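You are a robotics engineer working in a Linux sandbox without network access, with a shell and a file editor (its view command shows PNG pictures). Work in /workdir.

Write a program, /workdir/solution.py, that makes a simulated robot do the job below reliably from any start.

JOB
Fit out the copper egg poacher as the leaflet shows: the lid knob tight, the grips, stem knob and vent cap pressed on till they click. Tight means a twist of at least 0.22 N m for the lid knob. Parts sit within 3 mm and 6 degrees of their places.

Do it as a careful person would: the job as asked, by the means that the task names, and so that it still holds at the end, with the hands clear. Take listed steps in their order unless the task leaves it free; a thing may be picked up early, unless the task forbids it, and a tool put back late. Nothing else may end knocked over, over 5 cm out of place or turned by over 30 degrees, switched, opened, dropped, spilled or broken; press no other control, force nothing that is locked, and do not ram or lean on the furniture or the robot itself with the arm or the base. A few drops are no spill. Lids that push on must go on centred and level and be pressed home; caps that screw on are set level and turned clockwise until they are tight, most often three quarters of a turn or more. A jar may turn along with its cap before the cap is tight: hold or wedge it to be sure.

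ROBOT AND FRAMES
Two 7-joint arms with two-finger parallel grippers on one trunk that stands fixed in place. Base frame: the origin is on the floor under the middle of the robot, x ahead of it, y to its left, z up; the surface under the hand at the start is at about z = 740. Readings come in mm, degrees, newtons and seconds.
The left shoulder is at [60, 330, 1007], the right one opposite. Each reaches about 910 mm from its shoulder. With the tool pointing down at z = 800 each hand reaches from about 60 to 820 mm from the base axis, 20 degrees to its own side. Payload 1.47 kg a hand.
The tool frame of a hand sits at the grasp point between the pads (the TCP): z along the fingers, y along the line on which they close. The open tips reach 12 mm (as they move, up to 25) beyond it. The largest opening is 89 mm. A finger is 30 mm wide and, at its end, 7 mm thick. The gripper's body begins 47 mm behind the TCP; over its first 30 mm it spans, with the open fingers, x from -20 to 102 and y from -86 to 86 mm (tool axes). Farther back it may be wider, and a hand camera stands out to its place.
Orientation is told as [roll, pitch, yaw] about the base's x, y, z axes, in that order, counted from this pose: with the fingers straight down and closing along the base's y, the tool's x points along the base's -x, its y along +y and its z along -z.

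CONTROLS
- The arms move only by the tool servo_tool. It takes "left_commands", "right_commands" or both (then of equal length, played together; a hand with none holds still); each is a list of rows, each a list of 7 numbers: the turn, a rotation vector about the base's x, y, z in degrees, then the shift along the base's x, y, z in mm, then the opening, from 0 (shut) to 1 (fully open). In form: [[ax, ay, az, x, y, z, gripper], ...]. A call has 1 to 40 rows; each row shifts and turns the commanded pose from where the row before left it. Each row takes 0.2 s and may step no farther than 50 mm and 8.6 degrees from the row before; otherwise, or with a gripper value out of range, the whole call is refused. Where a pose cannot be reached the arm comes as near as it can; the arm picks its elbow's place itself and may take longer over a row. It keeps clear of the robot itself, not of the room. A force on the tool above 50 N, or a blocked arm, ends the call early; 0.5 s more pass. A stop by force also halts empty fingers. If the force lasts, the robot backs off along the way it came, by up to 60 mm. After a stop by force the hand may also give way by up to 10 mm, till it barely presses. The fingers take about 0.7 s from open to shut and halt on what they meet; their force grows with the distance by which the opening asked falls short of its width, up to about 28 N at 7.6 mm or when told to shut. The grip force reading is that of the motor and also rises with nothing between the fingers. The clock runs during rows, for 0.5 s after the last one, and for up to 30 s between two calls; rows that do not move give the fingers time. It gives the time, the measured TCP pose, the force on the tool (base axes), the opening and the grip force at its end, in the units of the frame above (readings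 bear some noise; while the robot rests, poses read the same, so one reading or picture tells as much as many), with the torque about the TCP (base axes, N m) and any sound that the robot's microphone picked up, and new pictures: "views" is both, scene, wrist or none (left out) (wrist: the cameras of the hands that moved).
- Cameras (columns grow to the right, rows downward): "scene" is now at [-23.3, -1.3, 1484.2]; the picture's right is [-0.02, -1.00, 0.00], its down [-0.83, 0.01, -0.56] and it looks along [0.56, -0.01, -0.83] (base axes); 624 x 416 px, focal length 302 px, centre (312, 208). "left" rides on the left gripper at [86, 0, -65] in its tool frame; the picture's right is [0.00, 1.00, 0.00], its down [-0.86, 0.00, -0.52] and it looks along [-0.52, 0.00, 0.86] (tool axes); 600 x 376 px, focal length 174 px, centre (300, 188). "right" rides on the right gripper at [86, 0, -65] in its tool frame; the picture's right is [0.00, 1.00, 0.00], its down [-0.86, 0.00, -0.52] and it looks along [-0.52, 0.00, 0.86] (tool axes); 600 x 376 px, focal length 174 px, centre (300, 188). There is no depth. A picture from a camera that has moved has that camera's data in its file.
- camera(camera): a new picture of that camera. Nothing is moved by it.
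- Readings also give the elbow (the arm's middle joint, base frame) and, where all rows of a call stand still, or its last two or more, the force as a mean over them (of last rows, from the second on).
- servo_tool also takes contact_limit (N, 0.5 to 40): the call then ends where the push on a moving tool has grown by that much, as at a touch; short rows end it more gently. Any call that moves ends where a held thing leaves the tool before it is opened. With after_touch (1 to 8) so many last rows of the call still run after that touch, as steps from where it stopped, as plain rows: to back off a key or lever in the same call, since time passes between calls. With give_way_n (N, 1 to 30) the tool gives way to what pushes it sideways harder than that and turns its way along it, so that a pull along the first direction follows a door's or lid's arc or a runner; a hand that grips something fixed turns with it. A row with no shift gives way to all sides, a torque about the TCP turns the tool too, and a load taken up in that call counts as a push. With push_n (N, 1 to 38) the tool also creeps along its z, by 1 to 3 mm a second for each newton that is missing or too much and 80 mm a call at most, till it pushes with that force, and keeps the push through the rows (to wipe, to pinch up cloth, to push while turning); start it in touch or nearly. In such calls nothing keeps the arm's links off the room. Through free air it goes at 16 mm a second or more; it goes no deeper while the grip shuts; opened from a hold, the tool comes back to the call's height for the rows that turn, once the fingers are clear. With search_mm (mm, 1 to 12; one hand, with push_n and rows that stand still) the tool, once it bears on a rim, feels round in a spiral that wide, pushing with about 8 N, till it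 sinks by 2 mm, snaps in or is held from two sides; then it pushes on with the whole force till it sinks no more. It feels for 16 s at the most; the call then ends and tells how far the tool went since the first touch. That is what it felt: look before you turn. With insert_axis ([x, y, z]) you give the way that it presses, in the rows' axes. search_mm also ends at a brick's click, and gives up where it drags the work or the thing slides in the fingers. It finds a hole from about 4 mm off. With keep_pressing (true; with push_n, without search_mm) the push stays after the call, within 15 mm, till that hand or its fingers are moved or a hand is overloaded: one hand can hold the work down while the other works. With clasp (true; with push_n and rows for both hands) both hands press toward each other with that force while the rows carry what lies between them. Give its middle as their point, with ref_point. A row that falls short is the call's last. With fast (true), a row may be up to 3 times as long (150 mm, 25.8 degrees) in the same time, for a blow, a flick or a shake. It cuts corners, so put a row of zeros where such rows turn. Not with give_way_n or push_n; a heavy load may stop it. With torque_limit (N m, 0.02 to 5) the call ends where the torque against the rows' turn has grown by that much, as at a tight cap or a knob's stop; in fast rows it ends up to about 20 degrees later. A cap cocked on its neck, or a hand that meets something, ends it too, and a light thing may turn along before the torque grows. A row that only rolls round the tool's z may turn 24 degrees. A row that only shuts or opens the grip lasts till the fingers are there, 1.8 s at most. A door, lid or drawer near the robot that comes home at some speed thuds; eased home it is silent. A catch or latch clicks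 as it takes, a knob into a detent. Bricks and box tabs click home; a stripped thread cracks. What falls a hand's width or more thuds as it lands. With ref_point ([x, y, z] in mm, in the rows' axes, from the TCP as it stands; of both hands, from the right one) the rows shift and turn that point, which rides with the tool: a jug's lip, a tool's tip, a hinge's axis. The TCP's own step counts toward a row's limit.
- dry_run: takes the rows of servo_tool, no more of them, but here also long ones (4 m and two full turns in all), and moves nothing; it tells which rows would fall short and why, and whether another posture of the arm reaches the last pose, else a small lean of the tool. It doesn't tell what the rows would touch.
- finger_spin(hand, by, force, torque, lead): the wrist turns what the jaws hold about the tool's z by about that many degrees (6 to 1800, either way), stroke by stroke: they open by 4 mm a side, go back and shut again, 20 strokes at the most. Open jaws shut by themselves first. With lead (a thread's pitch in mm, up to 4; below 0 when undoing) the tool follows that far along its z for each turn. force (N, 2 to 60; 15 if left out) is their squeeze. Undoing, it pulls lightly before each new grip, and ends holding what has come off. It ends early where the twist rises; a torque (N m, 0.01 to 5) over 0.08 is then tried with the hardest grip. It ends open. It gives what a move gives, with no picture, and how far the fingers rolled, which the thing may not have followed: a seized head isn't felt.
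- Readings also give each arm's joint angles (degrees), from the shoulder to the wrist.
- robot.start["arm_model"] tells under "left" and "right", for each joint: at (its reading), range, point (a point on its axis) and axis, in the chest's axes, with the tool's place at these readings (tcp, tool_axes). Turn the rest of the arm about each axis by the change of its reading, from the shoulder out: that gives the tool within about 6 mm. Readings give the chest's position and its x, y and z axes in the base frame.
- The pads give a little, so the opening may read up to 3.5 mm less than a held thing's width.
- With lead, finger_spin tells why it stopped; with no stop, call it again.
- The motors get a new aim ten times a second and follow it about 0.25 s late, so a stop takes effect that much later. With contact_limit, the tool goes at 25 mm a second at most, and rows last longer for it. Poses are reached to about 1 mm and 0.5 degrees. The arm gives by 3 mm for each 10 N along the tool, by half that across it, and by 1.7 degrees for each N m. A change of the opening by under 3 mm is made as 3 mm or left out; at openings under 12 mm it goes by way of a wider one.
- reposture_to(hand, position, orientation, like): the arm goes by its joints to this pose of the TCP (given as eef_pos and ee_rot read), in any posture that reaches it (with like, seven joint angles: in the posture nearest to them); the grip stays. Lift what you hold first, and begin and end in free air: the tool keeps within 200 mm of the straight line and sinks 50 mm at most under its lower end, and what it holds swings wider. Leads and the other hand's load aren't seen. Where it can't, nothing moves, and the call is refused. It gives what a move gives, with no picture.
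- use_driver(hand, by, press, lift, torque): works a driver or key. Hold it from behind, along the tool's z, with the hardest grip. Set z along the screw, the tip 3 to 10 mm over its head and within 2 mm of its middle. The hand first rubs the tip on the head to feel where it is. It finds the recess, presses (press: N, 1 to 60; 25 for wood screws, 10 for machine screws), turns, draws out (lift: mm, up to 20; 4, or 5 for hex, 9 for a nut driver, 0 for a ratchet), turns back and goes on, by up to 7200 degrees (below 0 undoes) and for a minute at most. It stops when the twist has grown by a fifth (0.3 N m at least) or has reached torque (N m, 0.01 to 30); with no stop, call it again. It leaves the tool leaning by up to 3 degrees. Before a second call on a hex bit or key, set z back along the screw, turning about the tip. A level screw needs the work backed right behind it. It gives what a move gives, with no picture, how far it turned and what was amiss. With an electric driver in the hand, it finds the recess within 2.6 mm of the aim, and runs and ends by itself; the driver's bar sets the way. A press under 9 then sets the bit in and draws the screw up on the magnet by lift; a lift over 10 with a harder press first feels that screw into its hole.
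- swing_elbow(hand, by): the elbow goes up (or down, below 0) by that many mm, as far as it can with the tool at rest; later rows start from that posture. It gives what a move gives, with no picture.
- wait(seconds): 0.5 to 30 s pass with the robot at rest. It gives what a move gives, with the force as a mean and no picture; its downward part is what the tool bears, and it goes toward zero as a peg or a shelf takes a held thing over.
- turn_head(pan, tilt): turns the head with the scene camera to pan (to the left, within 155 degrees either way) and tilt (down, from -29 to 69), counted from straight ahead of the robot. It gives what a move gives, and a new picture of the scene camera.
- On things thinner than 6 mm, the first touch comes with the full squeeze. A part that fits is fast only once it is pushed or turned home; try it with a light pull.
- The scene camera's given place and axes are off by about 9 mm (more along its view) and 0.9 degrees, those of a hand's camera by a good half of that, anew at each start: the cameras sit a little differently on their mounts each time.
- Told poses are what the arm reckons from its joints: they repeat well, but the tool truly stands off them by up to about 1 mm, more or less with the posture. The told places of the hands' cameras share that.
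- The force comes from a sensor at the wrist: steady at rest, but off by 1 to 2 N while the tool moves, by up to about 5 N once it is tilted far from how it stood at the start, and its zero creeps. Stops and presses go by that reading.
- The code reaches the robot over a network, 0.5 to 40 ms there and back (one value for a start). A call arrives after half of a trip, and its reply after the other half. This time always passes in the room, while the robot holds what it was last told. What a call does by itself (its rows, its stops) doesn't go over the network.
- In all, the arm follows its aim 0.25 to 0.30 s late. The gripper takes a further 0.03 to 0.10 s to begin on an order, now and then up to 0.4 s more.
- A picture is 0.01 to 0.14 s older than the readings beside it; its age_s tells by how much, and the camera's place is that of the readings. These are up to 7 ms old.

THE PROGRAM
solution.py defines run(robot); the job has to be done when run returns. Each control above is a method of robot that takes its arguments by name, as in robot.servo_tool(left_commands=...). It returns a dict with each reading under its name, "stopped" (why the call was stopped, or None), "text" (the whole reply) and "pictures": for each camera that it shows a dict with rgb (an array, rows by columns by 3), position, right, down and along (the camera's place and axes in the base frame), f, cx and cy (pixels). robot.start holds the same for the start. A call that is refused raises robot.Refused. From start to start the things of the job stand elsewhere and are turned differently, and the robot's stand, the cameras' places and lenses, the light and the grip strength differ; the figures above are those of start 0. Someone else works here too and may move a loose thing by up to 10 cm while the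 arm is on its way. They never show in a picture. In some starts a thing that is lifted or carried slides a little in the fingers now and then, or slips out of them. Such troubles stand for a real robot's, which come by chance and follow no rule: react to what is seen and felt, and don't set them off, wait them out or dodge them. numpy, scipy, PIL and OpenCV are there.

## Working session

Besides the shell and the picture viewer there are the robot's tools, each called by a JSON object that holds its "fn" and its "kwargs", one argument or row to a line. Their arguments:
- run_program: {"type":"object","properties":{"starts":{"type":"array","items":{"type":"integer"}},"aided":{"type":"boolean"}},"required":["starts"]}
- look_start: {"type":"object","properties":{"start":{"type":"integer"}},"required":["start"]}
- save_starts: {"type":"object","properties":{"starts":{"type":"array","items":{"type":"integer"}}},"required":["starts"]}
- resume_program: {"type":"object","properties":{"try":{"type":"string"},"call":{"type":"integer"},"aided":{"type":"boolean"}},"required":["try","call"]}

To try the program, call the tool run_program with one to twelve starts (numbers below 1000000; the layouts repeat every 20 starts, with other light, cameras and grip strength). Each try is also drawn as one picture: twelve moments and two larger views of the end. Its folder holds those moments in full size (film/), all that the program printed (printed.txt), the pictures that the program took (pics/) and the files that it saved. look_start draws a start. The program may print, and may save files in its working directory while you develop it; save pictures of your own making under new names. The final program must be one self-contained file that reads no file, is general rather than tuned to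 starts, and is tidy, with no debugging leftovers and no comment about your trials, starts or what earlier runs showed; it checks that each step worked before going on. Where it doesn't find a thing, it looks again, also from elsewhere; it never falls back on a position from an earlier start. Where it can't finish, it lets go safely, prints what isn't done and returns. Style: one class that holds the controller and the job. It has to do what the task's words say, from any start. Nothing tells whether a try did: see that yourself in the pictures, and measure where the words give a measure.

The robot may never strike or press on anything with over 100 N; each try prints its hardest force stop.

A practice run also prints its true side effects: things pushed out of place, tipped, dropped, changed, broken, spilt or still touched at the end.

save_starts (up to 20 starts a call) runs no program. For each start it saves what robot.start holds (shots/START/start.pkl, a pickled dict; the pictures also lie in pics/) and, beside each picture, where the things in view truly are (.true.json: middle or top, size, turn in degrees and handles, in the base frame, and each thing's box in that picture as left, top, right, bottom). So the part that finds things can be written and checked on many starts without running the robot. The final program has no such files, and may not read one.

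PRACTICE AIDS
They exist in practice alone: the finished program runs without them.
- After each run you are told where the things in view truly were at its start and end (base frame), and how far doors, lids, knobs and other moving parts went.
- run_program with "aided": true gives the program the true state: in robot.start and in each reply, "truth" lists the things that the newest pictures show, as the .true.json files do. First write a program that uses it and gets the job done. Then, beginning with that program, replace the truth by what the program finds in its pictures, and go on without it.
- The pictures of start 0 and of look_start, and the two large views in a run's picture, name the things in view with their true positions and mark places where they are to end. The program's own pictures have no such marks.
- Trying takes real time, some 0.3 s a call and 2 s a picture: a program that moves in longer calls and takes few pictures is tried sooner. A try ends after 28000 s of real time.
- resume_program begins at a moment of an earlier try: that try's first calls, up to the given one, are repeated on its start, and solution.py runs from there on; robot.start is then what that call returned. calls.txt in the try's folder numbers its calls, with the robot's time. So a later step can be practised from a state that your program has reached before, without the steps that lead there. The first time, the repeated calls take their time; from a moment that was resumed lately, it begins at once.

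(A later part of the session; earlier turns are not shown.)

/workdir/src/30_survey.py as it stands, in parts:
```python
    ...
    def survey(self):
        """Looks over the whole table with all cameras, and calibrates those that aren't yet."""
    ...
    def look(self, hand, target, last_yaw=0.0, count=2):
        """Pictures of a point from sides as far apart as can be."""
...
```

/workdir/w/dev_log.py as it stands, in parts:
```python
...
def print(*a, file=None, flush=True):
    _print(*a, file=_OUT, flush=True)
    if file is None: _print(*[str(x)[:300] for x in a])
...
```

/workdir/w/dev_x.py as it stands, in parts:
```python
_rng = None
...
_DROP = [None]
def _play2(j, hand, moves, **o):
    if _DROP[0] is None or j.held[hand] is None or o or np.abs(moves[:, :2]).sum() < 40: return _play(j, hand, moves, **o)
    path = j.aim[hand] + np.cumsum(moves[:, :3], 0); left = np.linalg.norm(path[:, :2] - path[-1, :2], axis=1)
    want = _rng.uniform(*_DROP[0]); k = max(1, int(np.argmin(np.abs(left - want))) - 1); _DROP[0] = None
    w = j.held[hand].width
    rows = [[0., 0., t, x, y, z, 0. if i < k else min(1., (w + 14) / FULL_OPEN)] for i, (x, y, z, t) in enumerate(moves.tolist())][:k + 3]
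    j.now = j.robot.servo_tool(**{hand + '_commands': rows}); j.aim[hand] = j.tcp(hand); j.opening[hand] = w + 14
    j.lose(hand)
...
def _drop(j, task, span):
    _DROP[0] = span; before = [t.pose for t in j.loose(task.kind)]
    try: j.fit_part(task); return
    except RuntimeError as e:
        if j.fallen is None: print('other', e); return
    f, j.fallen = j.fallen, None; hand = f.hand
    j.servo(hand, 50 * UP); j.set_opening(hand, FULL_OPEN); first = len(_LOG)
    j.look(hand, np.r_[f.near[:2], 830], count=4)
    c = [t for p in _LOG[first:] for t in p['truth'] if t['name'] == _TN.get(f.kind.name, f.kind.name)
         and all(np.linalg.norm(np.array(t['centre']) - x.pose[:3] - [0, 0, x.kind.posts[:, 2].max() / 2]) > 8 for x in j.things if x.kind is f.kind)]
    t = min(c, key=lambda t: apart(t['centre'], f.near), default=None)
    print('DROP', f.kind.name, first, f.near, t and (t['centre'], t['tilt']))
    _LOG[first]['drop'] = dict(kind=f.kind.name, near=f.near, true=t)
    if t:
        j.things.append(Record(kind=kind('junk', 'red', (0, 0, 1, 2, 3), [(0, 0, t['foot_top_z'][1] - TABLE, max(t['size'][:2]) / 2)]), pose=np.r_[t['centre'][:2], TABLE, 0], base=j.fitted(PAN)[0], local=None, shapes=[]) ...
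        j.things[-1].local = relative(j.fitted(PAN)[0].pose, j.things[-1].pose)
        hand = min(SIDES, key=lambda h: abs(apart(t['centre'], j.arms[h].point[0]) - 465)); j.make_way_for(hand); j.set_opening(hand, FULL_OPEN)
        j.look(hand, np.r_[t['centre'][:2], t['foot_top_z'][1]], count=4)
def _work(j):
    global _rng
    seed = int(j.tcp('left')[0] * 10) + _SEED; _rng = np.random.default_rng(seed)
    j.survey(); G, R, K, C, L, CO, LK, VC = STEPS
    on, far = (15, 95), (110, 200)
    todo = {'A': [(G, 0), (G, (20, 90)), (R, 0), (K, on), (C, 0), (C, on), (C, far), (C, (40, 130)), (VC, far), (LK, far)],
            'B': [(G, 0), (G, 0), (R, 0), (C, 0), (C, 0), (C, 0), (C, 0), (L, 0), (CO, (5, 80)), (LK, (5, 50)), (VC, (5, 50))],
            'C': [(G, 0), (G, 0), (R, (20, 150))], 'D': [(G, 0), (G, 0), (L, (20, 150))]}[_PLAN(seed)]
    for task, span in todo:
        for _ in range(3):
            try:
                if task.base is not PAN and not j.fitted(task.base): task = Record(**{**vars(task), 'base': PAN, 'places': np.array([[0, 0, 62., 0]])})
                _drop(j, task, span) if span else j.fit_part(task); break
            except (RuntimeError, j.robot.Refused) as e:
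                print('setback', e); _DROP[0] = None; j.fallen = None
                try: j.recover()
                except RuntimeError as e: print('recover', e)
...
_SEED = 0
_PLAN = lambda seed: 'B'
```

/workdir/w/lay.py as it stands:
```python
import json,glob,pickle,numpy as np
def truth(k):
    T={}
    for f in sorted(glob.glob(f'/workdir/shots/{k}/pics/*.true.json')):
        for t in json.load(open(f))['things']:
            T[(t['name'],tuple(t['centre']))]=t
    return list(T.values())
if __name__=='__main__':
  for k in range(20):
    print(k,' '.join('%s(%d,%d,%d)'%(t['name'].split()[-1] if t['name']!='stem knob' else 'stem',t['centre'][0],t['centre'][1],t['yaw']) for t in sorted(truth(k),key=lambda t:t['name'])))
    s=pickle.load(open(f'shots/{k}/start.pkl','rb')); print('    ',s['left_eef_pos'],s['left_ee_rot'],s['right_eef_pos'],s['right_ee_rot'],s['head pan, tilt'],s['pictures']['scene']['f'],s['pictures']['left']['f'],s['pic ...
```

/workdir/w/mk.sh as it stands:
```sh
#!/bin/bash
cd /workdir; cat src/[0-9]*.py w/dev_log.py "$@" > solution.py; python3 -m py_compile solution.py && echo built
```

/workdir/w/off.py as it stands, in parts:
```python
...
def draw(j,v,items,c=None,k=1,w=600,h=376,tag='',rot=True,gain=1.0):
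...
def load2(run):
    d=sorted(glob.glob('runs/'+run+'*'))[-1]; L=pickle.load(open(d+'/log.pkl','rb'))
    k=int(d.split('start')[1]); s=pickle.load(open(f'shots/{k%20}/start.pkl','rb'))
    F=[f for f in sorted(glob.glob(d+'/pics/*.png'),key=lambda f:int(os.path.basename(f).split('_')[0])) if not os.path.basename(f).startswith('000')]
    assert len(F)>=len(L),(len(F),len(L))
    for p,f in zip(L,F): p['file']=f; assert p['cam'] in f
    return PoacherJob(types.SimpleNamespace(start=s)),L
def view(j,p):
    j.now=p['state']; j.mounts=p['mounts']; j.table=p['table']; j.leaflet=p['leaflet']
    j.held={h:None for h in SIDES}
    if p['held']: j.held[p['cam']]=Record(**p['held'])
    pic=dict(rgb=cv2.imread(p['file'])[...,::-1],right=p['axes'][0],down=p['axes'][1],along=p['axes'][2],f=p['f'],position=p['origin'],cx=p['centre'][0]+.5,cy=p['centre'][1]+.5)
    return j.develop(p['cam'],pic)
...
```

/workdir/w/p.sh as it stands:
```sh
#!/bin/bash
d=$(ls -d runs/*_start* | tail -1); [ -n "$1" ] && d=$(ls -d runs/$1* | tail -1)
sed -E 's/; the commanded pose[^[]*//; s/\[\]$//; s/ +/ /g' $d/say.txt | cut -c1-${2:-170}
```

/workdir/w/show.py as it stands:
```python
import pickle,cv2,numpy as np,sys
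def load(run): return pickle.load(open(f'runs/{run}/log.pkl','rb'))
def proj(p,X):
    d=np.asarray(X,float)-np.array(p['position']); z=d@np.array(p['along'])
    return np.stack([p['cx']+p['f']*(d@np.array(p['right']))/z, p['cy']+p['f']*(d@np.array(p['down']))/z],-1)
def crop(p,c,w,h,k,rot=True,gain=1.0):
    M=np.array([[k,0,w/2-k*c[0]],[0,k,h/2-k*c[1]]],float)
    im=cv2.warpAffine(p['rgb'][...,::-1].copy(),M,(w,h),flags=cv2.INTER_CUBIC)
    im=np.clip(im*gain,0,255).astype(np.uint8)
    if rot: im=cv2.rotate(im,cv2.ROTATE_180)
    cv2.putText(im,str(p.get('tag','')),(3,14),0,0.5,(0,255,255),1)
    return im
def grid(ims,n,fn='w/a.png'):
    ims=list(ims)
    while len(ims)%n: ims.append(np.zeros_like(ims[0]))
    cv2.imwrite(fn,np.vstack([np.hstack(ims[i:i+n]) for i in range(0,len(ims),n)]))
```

```bash
cd /workdir && ls runs | tr '\n' ' '; echo; grep -l "slipped\|left the tool" runs/*/printed.txt runs/*/say.txt 2>/dev/null | tr '\n' ' '; echo; grep -h "DROP" runs/03[78]*/printed.txt | cut -c1-150
```

```text
002_start0 003_start4 004_start4 005_start4 006_start4 007_start4 008_start4 009_start4 010_start4 011_start4 012_start4 013_start4 014_start4 015_start4 016_start0 016_start9 017_start4 018_start101 018_start102 018_start103 018_start105 018_start106 018_start107 018_start108 018_start110 018_start111 018_start112 019_start0 020_start17 021_start17 022_start17 023_start17 024_start17 025_start17 026_start17 027_start0 027_start16 027_start17 027_start3 027_start6 028_start0 028_start17 028_start3 029_start0 029_start17 030_start0 030_start17 030_start3 031_start17 032_start16 033_start16 034_start16 035_start0 035_start1 035_start2 035_start3 035_start4 035_start5 035_start6 035_start7 035_start8 035_start9 036_start3 036_start4 037_start10 037_start11 037_start12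 037_start13 038_start14 038_start15 038_start17 038_start18 
runs/019_start0/printed.txt runs/025_start17/printed.txt runs/028_start0/printed.txt runs/028_start17/printed.txt runs/028_start3/printed.txt runs/029_start0/printed.txt runs/035_start6/printed.txt runs/035_start8/printed.txt runs/037_start10/printed.txt runs/035_start6/say.txt runs/035_start8/say.txt runs/037_start10/say.txt 
DROP stem knob 70 [434.5  47.9 844.5] ([522.0, 122.0, 750.0], 85)
DROP side grip 24 [ 499.  -249.9  780.8] ([553.0, -195.0, 747.0], 0)
DROP stem knob 43 [405.9 -81.  844.3] ([322.0, -22.0, 750.0], 85)
DROP egg cup 62 [433.1 -79.3 856.8] ([406.0, 30.0, 820.0], 36)
DROP egg cup 74 [316.3  48.3 886.7] ([293.0, 87.0, 761.0], 0)
DROP vent cap 90 [ 454.1 -136.7  844.6] ([475.0, -183.0, 747.0], 0)
DROP lid knob 102 [ 342.5 -125.9  850.5] ([264.0, -183.0, 753.0], 0)
DROP side grip 24 [305.2  32.6 836.5] ([328.0, 10.0, 747.0], 0)
DROP stem knob 43 [456.7  64.5 844.6] ([472.0, 130.0, 747.0], 180)
DROP egg cup 62 [510.8  99.8 860.6] ([521.0, 190.0, 761.0], 0)
DROP egg cup 78 [450.6 181.5 859.6] ([447.0, 232.0, 765.0], 69)
DROP vent cap 90 [396.5 -62.8 845. ] ([342.0, -133.0, 747.0], 86)
DROP lid knob 102 [381.8 -22.9 850.9] ([248.0, -20.0, 753.0], 180)
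DROP side grip 24 [380.4  50.3 781.6] ([400.0, 30.0, 747.0], 0)
DROP stem knob 43 [558.3  15.3 845.1] ([530.0, 109.0, 747.0], 0)
DROP egg cup 62 [599.6  11.8 862. ] ([487.0, 106.0, 765.0], 69)
DROP egg cup 74 [514.3  78.3 859.8] ([491.0, 118.0, 765.0], 69)
DROP egg cup 86 [616.2  45.  860.2] ([643.0, 134.0, 761.0], 0)
DROP vent cap 98 [ 545.9 -183.   847.7] ([545.0, -182.0, 747.0], 0)
DROP lid knob 110 [468.5 -26.5 851.4] ([435.0, -30.0, 753.0], 0)
DROP collar 81 [595.3  53.8 882.6] ([538.0, -34.0, 744.0], 0)
DROP lid knob 91 [596.1  55.3 889. ] ([501.0, -70.0, 753.0], 180)
DROP vent cap 103 [595.   13.2 881.2] ([617.0, -85.0, 747.0], 0)
DROP collar 86 [403.2  14.1 881.7] ([362.0, -44.0, 744.0], 0)
DROP lid knob 96 [423.4  45.  889.1] ([392.0, -118.0, 756.0], 70)
DROP vent cap 108 [422.9   3.1 880.8] ([316.0, -125.0, 747.0], 90)
DROP collar 85 [435.  -95.1 843.6] ([408.0, -137.0, 744.0], 0)
DROP lid knob 97 [513.   31.3 888.1] ([323.0, 84.0, 755.0], 66)
DROP vent cap 109 [510.8 -10.3 881.1] ([444.0, -75.0, 747.0], 0)
DROP collar 75 [420.5  23.6 881. ] ([358.0, -65.0, 744.0], 180)
DROP lid knob 85 [421.2  22.8 888.3] None
DROP vent cap 93 [420.2 -19.3 880.5] None
```

```bash
cd /workdir && grep -n "left the tool" runs/0[2-3]*/say.txt runs/01[89]*/printed.txt runs/02*/printed.txt 2>/dev/null | sed -E 's/; the commanded pose[^[]*//' | cut -c1-220; ls runs/035_start1; tail -30 runs/035_start1/printed.txt | cut -c1-200
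```

```text
runs/035_start6/say.txt:123:  932 #139     ! stopped in row 13 (right hand): the held thing left the tool[] [468.2, -129.5, 840.7]
runs/035_start8/say.txt:17:  217 #34     ! stopped in row 8 (right hand): the held thing left the tool[] [417.6, 83.2, 846.3]
runs/035_start8/say.txt:43:  441 #75     ! stopped in row 8 (right hand): the held thing left the tool[] [430.7, 79.5, 847.4]
runs/019_start0/printed.txt:5:   91 #19     ! stopped (right hand): the held thing left the tool[] [355.6, -77.3, 855.6]
runs/025_start17/printed.txt:15:RuntimeError: the right arm was stopped: stopped (right hand): the held thing left the tool
calls.txt
film
film.png
log.pkl
pics
printed.txt
say.txt
solution.py
states.pkl
setback: the left hand missed the side grip
setback: the side grip isn't where it was
setback: the poacher isn't where it was
setback: the poacher isn't where it was
setback: the poacher isn't where it was
Traceback (most recent call last):
  File "solution.py", line 1355, in fit_part
    seat = self.lower_in(hand, task, plan)
  File "solution.py", line 1423, in g
    r = f(self, *a, **k); after(self, r, *a, **k); return r
  File "solution.py", line 1282, in lower_in
    raise RuntimeError("the poache
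cpu 53
```

```bash
cd /workdir && for r in 019_start0 025_start17 028_start0 028_start17 028_start3 029_start0 035_start6 035_start8 037_start10; do echo "== $r"; grep -n -i "slipped\|left the tool" runs/$r/printed.txt | cut -c1-170 | head -4; done; w/p.sh 035_start8 | sed -n 10,60p; w/p.sh 035_start6 | sed -n 118,140p
```

```text
== 019_start0
5:   91 #19     ! stopped (right hand): the held thing left the tool; the commanded pose is now the measured one [] [355.6, -77.3, 855.6]
44:    raise RuntimeError(f"the {load.thing.kind.name} slipped out of the {hand} hand")
45:RuntimeError: the side grip slipped out of the right hand
== 025_start17
15:RuntimeError: the right arm was stopped: stopped (right hand): the held thing left the tool; the commanded pose is now the measured one
== 028_start0
1:vent cap -0 0 [ slipped out of the right hand 24 mm tilt 28]
3:lid knob 0 0 1 0 -0 [ slipped out of the right hand 99 mm tilt 70]
4:collar -1 0 [ slipped out of the right hand 4 mm tilt 0] 0 -0 -0 0
7:rack 5 7 6 [k slipped out of the left hand 4 mm tilt 0] 0 1 -0
== 028_start17
6:lid [ slipped out of the right hand 2 mm tilt 0] [the right hand missed the lid 0 mm tilt 0] 3 [ slipped out of the right hand 1 mm tilt 0] 1 0 0
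7:rack 0 [k slipped out of the left hand 3 mm tilt 0] 0 6 0 0 0
== 028_start3
6:lid 0 0 1 1 -0 0 [ slipped out of the right hand 0 mm tilt 0]
== 029_start0
2:lid | y180 1 1 -0 [ slipped out of the right hand 1 mm tilt 0] | y180 0 0 0 | y180 0 1 1 | y180 -0 [ slipped out of the right hand 33 mm tilt 0]
== 035_start6
3:setback: the vent cap slipped out of the right hand
== 035_start8
1:setback: the side grip slipped out of the right hand
4:setback: the side grip slipped out of the right hand
== 037_start10
2:setback the rack slipped out of the left hand
 153 #26 poacher [409.71 -33.08 740. 89.92] d [-0.01 -0.39 0. 0.31] 0.64
 153 #26 sits side grip [ 0.3 -0.2 0.8 -0.5] 0.61 true [-1. -0. 0. -1.]
 153 #26 == side grip call 73
 174 #29 took side grip left [554.5 6.57 740. 94.65] yaw 185 pitch 0 off [ 0.11 -0. 27.9 ] w 27.9
 183 #29 set down [560. 20. 740. 49.65]
 195 #31 poacher [410.18 -30.09 740. 89.95] d [0.47 2.99 0. 0.02] 0.58
 217 #34 took side grip right [560.06 19.53 740. 49.98] yaw 230 pitch 0 off [-0.03 0. 24.4 ] w 56.0
 217 #34 ! stopped in row 8 (right hand): the held thing left the tool[] [417.6, 83.2, 846.3]
setback: the side grip slipped out of the right hand
 220 #34 == recover call 103 [417.6 83.2 846.3]
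 227 #36 poacher [410. -31.66 740. 89.62] d [-0.18 -1.58 0. -0.32] 0.76
 227 #36 == side grip call 107
 280 #51 survey rack(509,211,5) stem(220,286,1) vent(277,-205,8) egg(259,148,36) collar(249,20,11) egg(330,258,307) egg(312,355,270) lid(341,-355,1) pan(410,-32,90) side(
 306 #54 took side grip left [462.77 99.65 740. 59.03] yaw 59 pitch 34 off [-10.33 0. 27.41] w 56.0
 315 #54 set down [545. 65. 740. 59.03]
 327 #56 poacher [410.06 -30.26 740. 89.8 ] d [0.07 1.4 0. 0.18] 0.61
 346 #59 took side grip right [545.37 65.94 740. 59.09] yaw 239 pitch 0 off [ 0.02 -0. 25.2 ] w 56.0
 348 #60 slide 3.0 0.84 err [ 0.25 -0.12 0.9 ] true 2.9
setback: the poacher isn't where it was
 348 #60 == recover call 171 [417.6 83.2 846.3]
 357 #60 set down [545. 65. 740. 419.09]
 365 #62 poacher [409.95 -31.84 740. 89.71] d [-0.12 -1.57 0. -0.09] 0.77
 365 #62 == side grip call 180
 373 #64 poacher [409.9 -30.33 740. 89.77] d [-0.05 1.51 0. 0.06] 0.55
 394 #67 took side grip right [545.5 65.13 740. 59.44] yaw 239 pitch 0 off [ 0.27 0. 24.5 ] w 56.0
 397 #68 slide -0.5 0.71 err [-0.34 0.1 0.8 ] true -0.2
setback: the poacher isn't where it was
 397 #68 == recover call 196 [417.6 83.2 846.3]
 406 #68 set down [545. 65. 740. 419.44]
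 414 #70 poacher [409.98 -31.92 740. 89.76] d [ 0.09 -1.59 0. -0.02] 0.75
 414 #70 == side grip call 205
 422 #72 poacher [410.21 -30.48 740. 89.85] d [0.23 1.44 0. 0.1 ] 0.52
 441 #75 took side grip right [544.32 64.08 740. 59.15] yaw 239 pitch 0 off [ 0.22 0. 24.8 ] w 56.0
 441 #75 ! stopped in row 8 (right hand): the held thing left the tool[] [430.7, 79.5, 847.4]
setback: the side grip slipped out of the right hand
 443 #75 == recover call 220 [430.7 79.5 847.4]
 450 #77 poacher [410.11 -31.86 740. 89.77] d [-0.1 -1.38 0. -0.08] 0.73
 450 #77 == side grip call 224
 500 #92 survey rack(509,211,5) stem(220,286,-7) vent(277,-205,12) egg(259,148,37) collar(249,20,19) egg(330,258,307) egg(312,355,272) lid(341,-355,-5) pan(410,-32,90) si
setback: no hand can get hold of the side grip
Traceback (most recent call last):
 File "solution.py", line 1497, in _fp2
 _say(j, '==', task.kind.name, 'call', _CALLS[0]); _keep(j); _fp(j, task)
 ~~~^^^^^^^^^
 File "solution.py", line 1343, in fit_part
 self.shift(self.loose(task.kind))
 ~~~~~~~~~~^^^^^^^^^^^^^^^^^^^^^^^
 File "solution.py", line 1211, in shift
 raise RuntimeError(f"no hand can get hold of the {things[0].kind.name}")
RuntimeError: no hand can get hold of the side grip

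 905 #134 poacher [487.86 41.11 800. 259.64] d [ 0.99 0.37 0. -2.98] 0.94
 905 #134 sits lid knob [ 0.1 -0.3 -0.8 0. ] 0.65 true [ 0. 0. 0. -0.4]
 905 #134 == vent cap call 423
 914 #136 poacher [487.97 41.25 800. 259.7 ] d [0.12 0.14 0. 0.06] 0.92
 932 #139 took vent cap right [ 284.92 -442.11 740. 2.58] yaw 180 pitch 0 off [ 0.22 -0. 27.3 ] w 14.8
 932 #139 ! stopped in row 13 (right hand): the held thing left the tool[] [468.2, -129.5, 840.7]
setback: the vent cap slipped out of the right hand
 936 #139 == recover call 437 [ 468.2 -129.5 840.7]
 945 #141 poacher [486.7 41.88 800. 259.77] d [-1.27 0.63 0. 0.07] 0.96
 945 #141 == vent cap call 442
 955 #143 poacher [487.82 41.1 800. 259.12] d [ 1.12 -0.78 0. -0.65] 0.94
 973 #146 took vent cap right [ 452.51 -180.74 740. 0. ] yaw 60 pitch 0 off [ 0.3 0. 26.6] w 14.8
 976 #147 slide -1.2 0.63 err [0.15 0.35 0.5 ] true -0.2
 981 #147 in [0.15 0.45 2.25] F [0.1 1.8 0.8] j3 6
 982 #147 pressed [480.1 0.6 850.8] y79.2 F[-4.5 -2. 11.1] T-0.02 w14.8
 994 #149 poacher [488.09 41.3 800. 259.85] d [0.27 0.2 0. 0.73] 0.90
 994 #149 sits vent cap [ 0.1 -0.3 -0.5 0. ] 0.78 true [ 0.6 0.4 -0.3 -0.1]
cpu 78
```

```bash
cd /workdir && export OMP_NUM_THREADS=1 OPENBLAS_NUM_THREADS=1 && cat > w/t.py <<'E'
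exec(open('w/off.py').read())
ims=[]
for run in ['037_start10','037_start11','037_start12','037_start13','038_start14','038_start15','038_start17','038_start18']:
    j,L=load2(run)
    for i,p in enumerate(L):
        d=p.get('drop')
        if d and d['true'] and d['true']['tilt']>5:
            t=d['true']; print(run,i,t)
            row=[]
            for q in L[i+4:i+8]:
                v=view(j,q); s=max(t['size'])
                k=5 if s<30 else 3.2 if s<50 else 1.8
                row.append(draw(j,v,[],t['centre'],k,150,150,tag='%s %d'%(d['kind'][:8],t['tilt']),gain=1.3))
            ims+=row
grid(ims,12)
E
python3 w/t.py | cut -c1-260
```

```text
037_start10 70 {'name': 'stem knob', 'centre': [522.0, 122.0, 750.0], 'size': [20.0, 20.0, 14.0], 'yaw': -169.0, 'tilt': 85, 'foot_top_z': [736.0, 763.0]}
037_start11 43 {'name': 'stem knob', 'centre': [322.0, -22.0, 750.0], 'size': [20.0, 20.0, 14.0], 'yaw': 131.0, 'tilt': 85, 'foot_top_z': [736.0, 763.0]}
037_start11 62 {'name': 'egg cup', 'centre': [406.0, 30.0, 820.0], 'size': [56.0, 56.0, 42.0], 'yaw': -37.0, 'tilt': 36, 'foot_top_z': [784.0, 855.0]}
037_start12 43 {'name': 'stem knob', 'centre': [472.0, 130.0, 747.0], 'size': [20.0, 20.0, 14.0], 'yaw': 116.0, 'tilt': 180, 'foot_top_z': [740.0, 754.0]}
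037_start12 78 {'name': 'egg cup', 'centre': [447.0, 232.0, 765.0], 'size': [56.0, 56.0, 42.0], 'yaw': -52.0, 'tilt': 69, 'foot_top_z': [729.0, 801.0]}
037_start12 90 {'name': 'vent cap', 'centre': [342.0, -133.0, 747.0], 'size': [15.0, 15.0, 14.0], 'yaw': 146.0, 'tilt': 86, 'foot_top_z': [737.0, 758.0]}
037_start12 102 {'name': 'lid knob', 'centre': [248.0, -20.0, 753.0], 'size': [34.0, 34.0, 26.0], 'yaw': -59.0, 'tilt': 180, 'foot_top_z': [740.0, 766.0]}
037_start13 62 {'name': 'egg cup', 'centre': [487.0, 106.0, 765.0], 'size': [56.0, 56.0, 42.0], 'yaw': -173.0, 'tilt': 69, 'foot_top_z': [728.0, 802.0]}
037_start13 74 {'name': 'egg cup', 'centre': [491.0, 118.0, 765.0], 'size': [56.0, 56.0, 42.0], 'yaw': -151.0, 'tilt': 69, 'foot_top_z': [725.0, 805.0]}
038_start14 91 {'name': 'lid knob', 'centre': [501.0, -70.0, 753.0], 'size': [34.0, 34.0, 26.0], 'yaw': -162.0, 'tilt': 180, 'foot_top_z': [740.0, 766.0]}
038_start15 96 {'name': 'lid knob', 'centre': [392.0, -118.0, 756.0], 'size': [34.0, 34.0, 26.0], 'yaw': -30.0, 'tilt': 70, 'foot_top_z': [729.0, 782.0]}
038_start15 108 {'name': 'vent cap', 'centre': [316.0, -125.0, 747.0], 'size': [15.0, 15.0, 14.0], 'yaw': -69.0, 'tilt': 90, 'foot_top_z': [737.0, 758.0]}
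038_start17 97 {'name': 'lid knob', 'centre': [323.0, 84.0, 755.0], 'size': [34.0, 34.0, 26.0], 'yaw': 132.0, 'tilt': 66, 'foot_top_z': [730.0, 781.0]}
038_start18 75 {'name': 'brass knob collar', 'centre': [358.0, -65.0, 744.0], 'size': [42.0, 42.0, 9.0], 'yaw': 125.0, 'tilt': 180, 'foot_top_z': [740.0, 749.0]}
```

View /workdir/w/a.png

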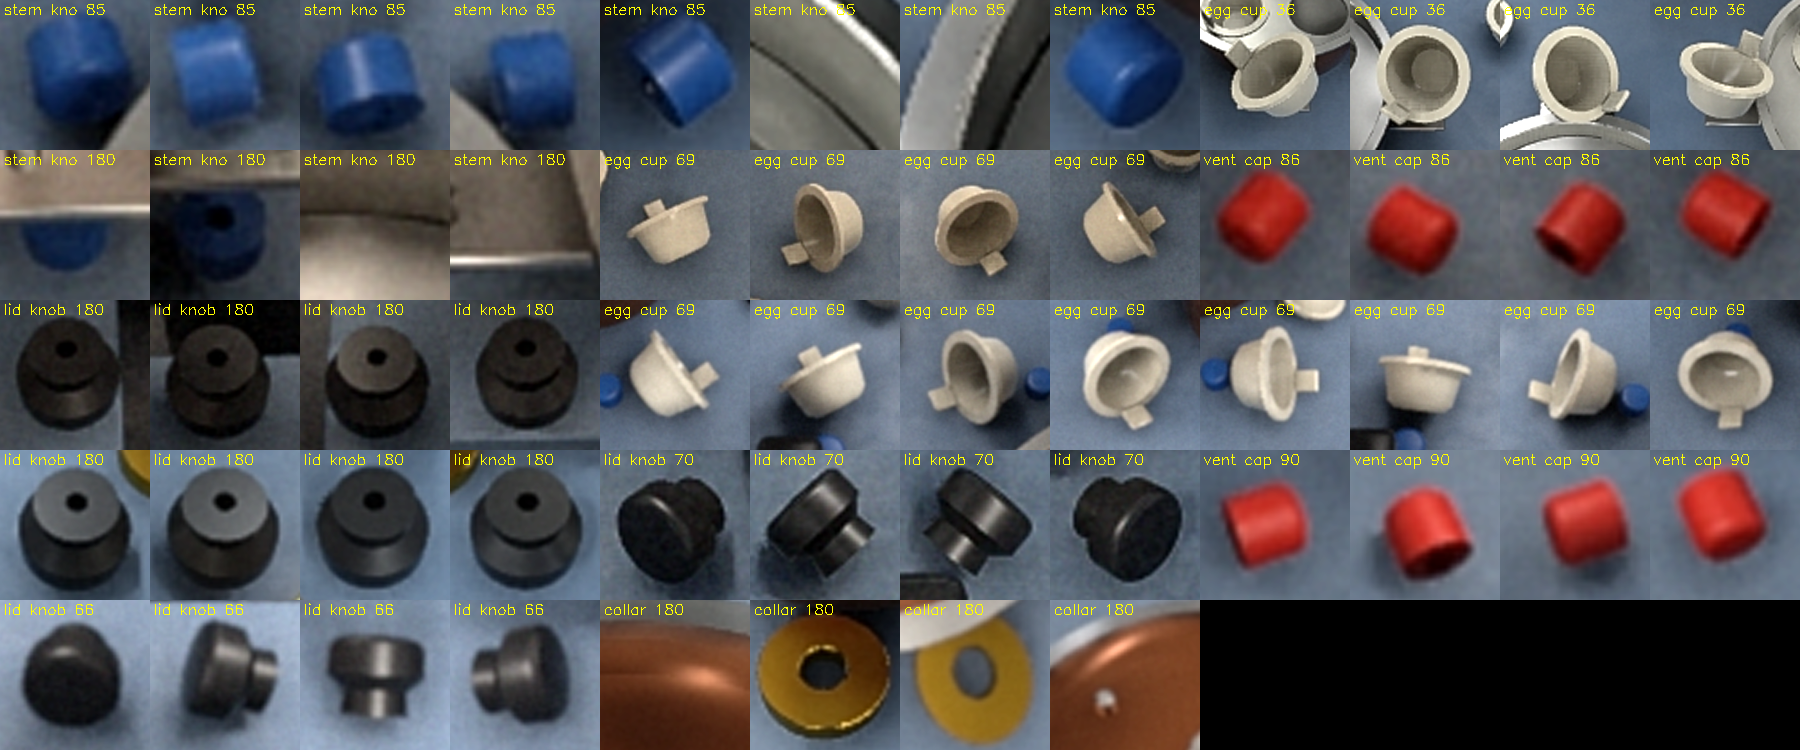

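```bash
cd /workdir && python3 - <<'E'
s=open('w/dev_x.py').read()
s=s.replace("want = _rng.uniform(*_DROP[0]); k = max(1, int(np.argmin(np.abs(left - want))) - 1)","want = _rng.uniform(*_DROP[0]); k = max(1, int(np.argmin(np.abs(left - want) + 0.01 * np.arange(len(left)))) + 1)")
s=s.replace("for i, (x, y, z, t) in enumerate(moves.tolist())][:k + 3]","for i, (x, y, z, t) in enumerate(moves.tolist() + [[0., 0., 0., 0.]] * 3)][:k + 2]")
s=s.replace("'C': [(G, 0), (G, 0), (R, (20, 150))], 'D': [(G, 0), (G, 0), (L, (20, 150))]}",
 "'C': [(G, 0), (G, 0), (R, (20, 150))], 'D': [(G, 0), (G, 0), (L, (20, 150))],\n            'E': [(R, 0), (K, 0)] + [(C, 0)] * (seed % 4) + [(C, (0, 70))] * min(2, 4 - seed % 4) + [(L, (60, 200))],\n            'F': [(R, 0), (K, (10, 70)), (C, (0, 70)), (C, (0, 70)), (G, (60, 120)), (L, (10, 100))],\n            'G': [(G, (0, 40)), (G, (0, 40)), (K, (10, 70)), (R, (10, 150)), (L, (100, 250))]}")
s=s.replace("_PLAN = lambda seed: 'B'","_PLAN = lambda seed: 'EEEFG'[seed // 4 % 5]")
s=s.replace("j.look(hand, np.r_[t['centre'][:2], t['foot_top_z'][1]], count=4)","j.look(hand, np.r_[t['centre'][:2], min(t['foot_top_z'][1], t['centre'][2] + 25)], count=4)")
s=s.replace("    j.survey(); G,","    print('PLAN', _PLAN(seed), seed % 4); j.survey(); G,")
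open('w/dev_x.py','w').write(s)
E
w/mk.sh w/dev_x.py
```

```text
built
```

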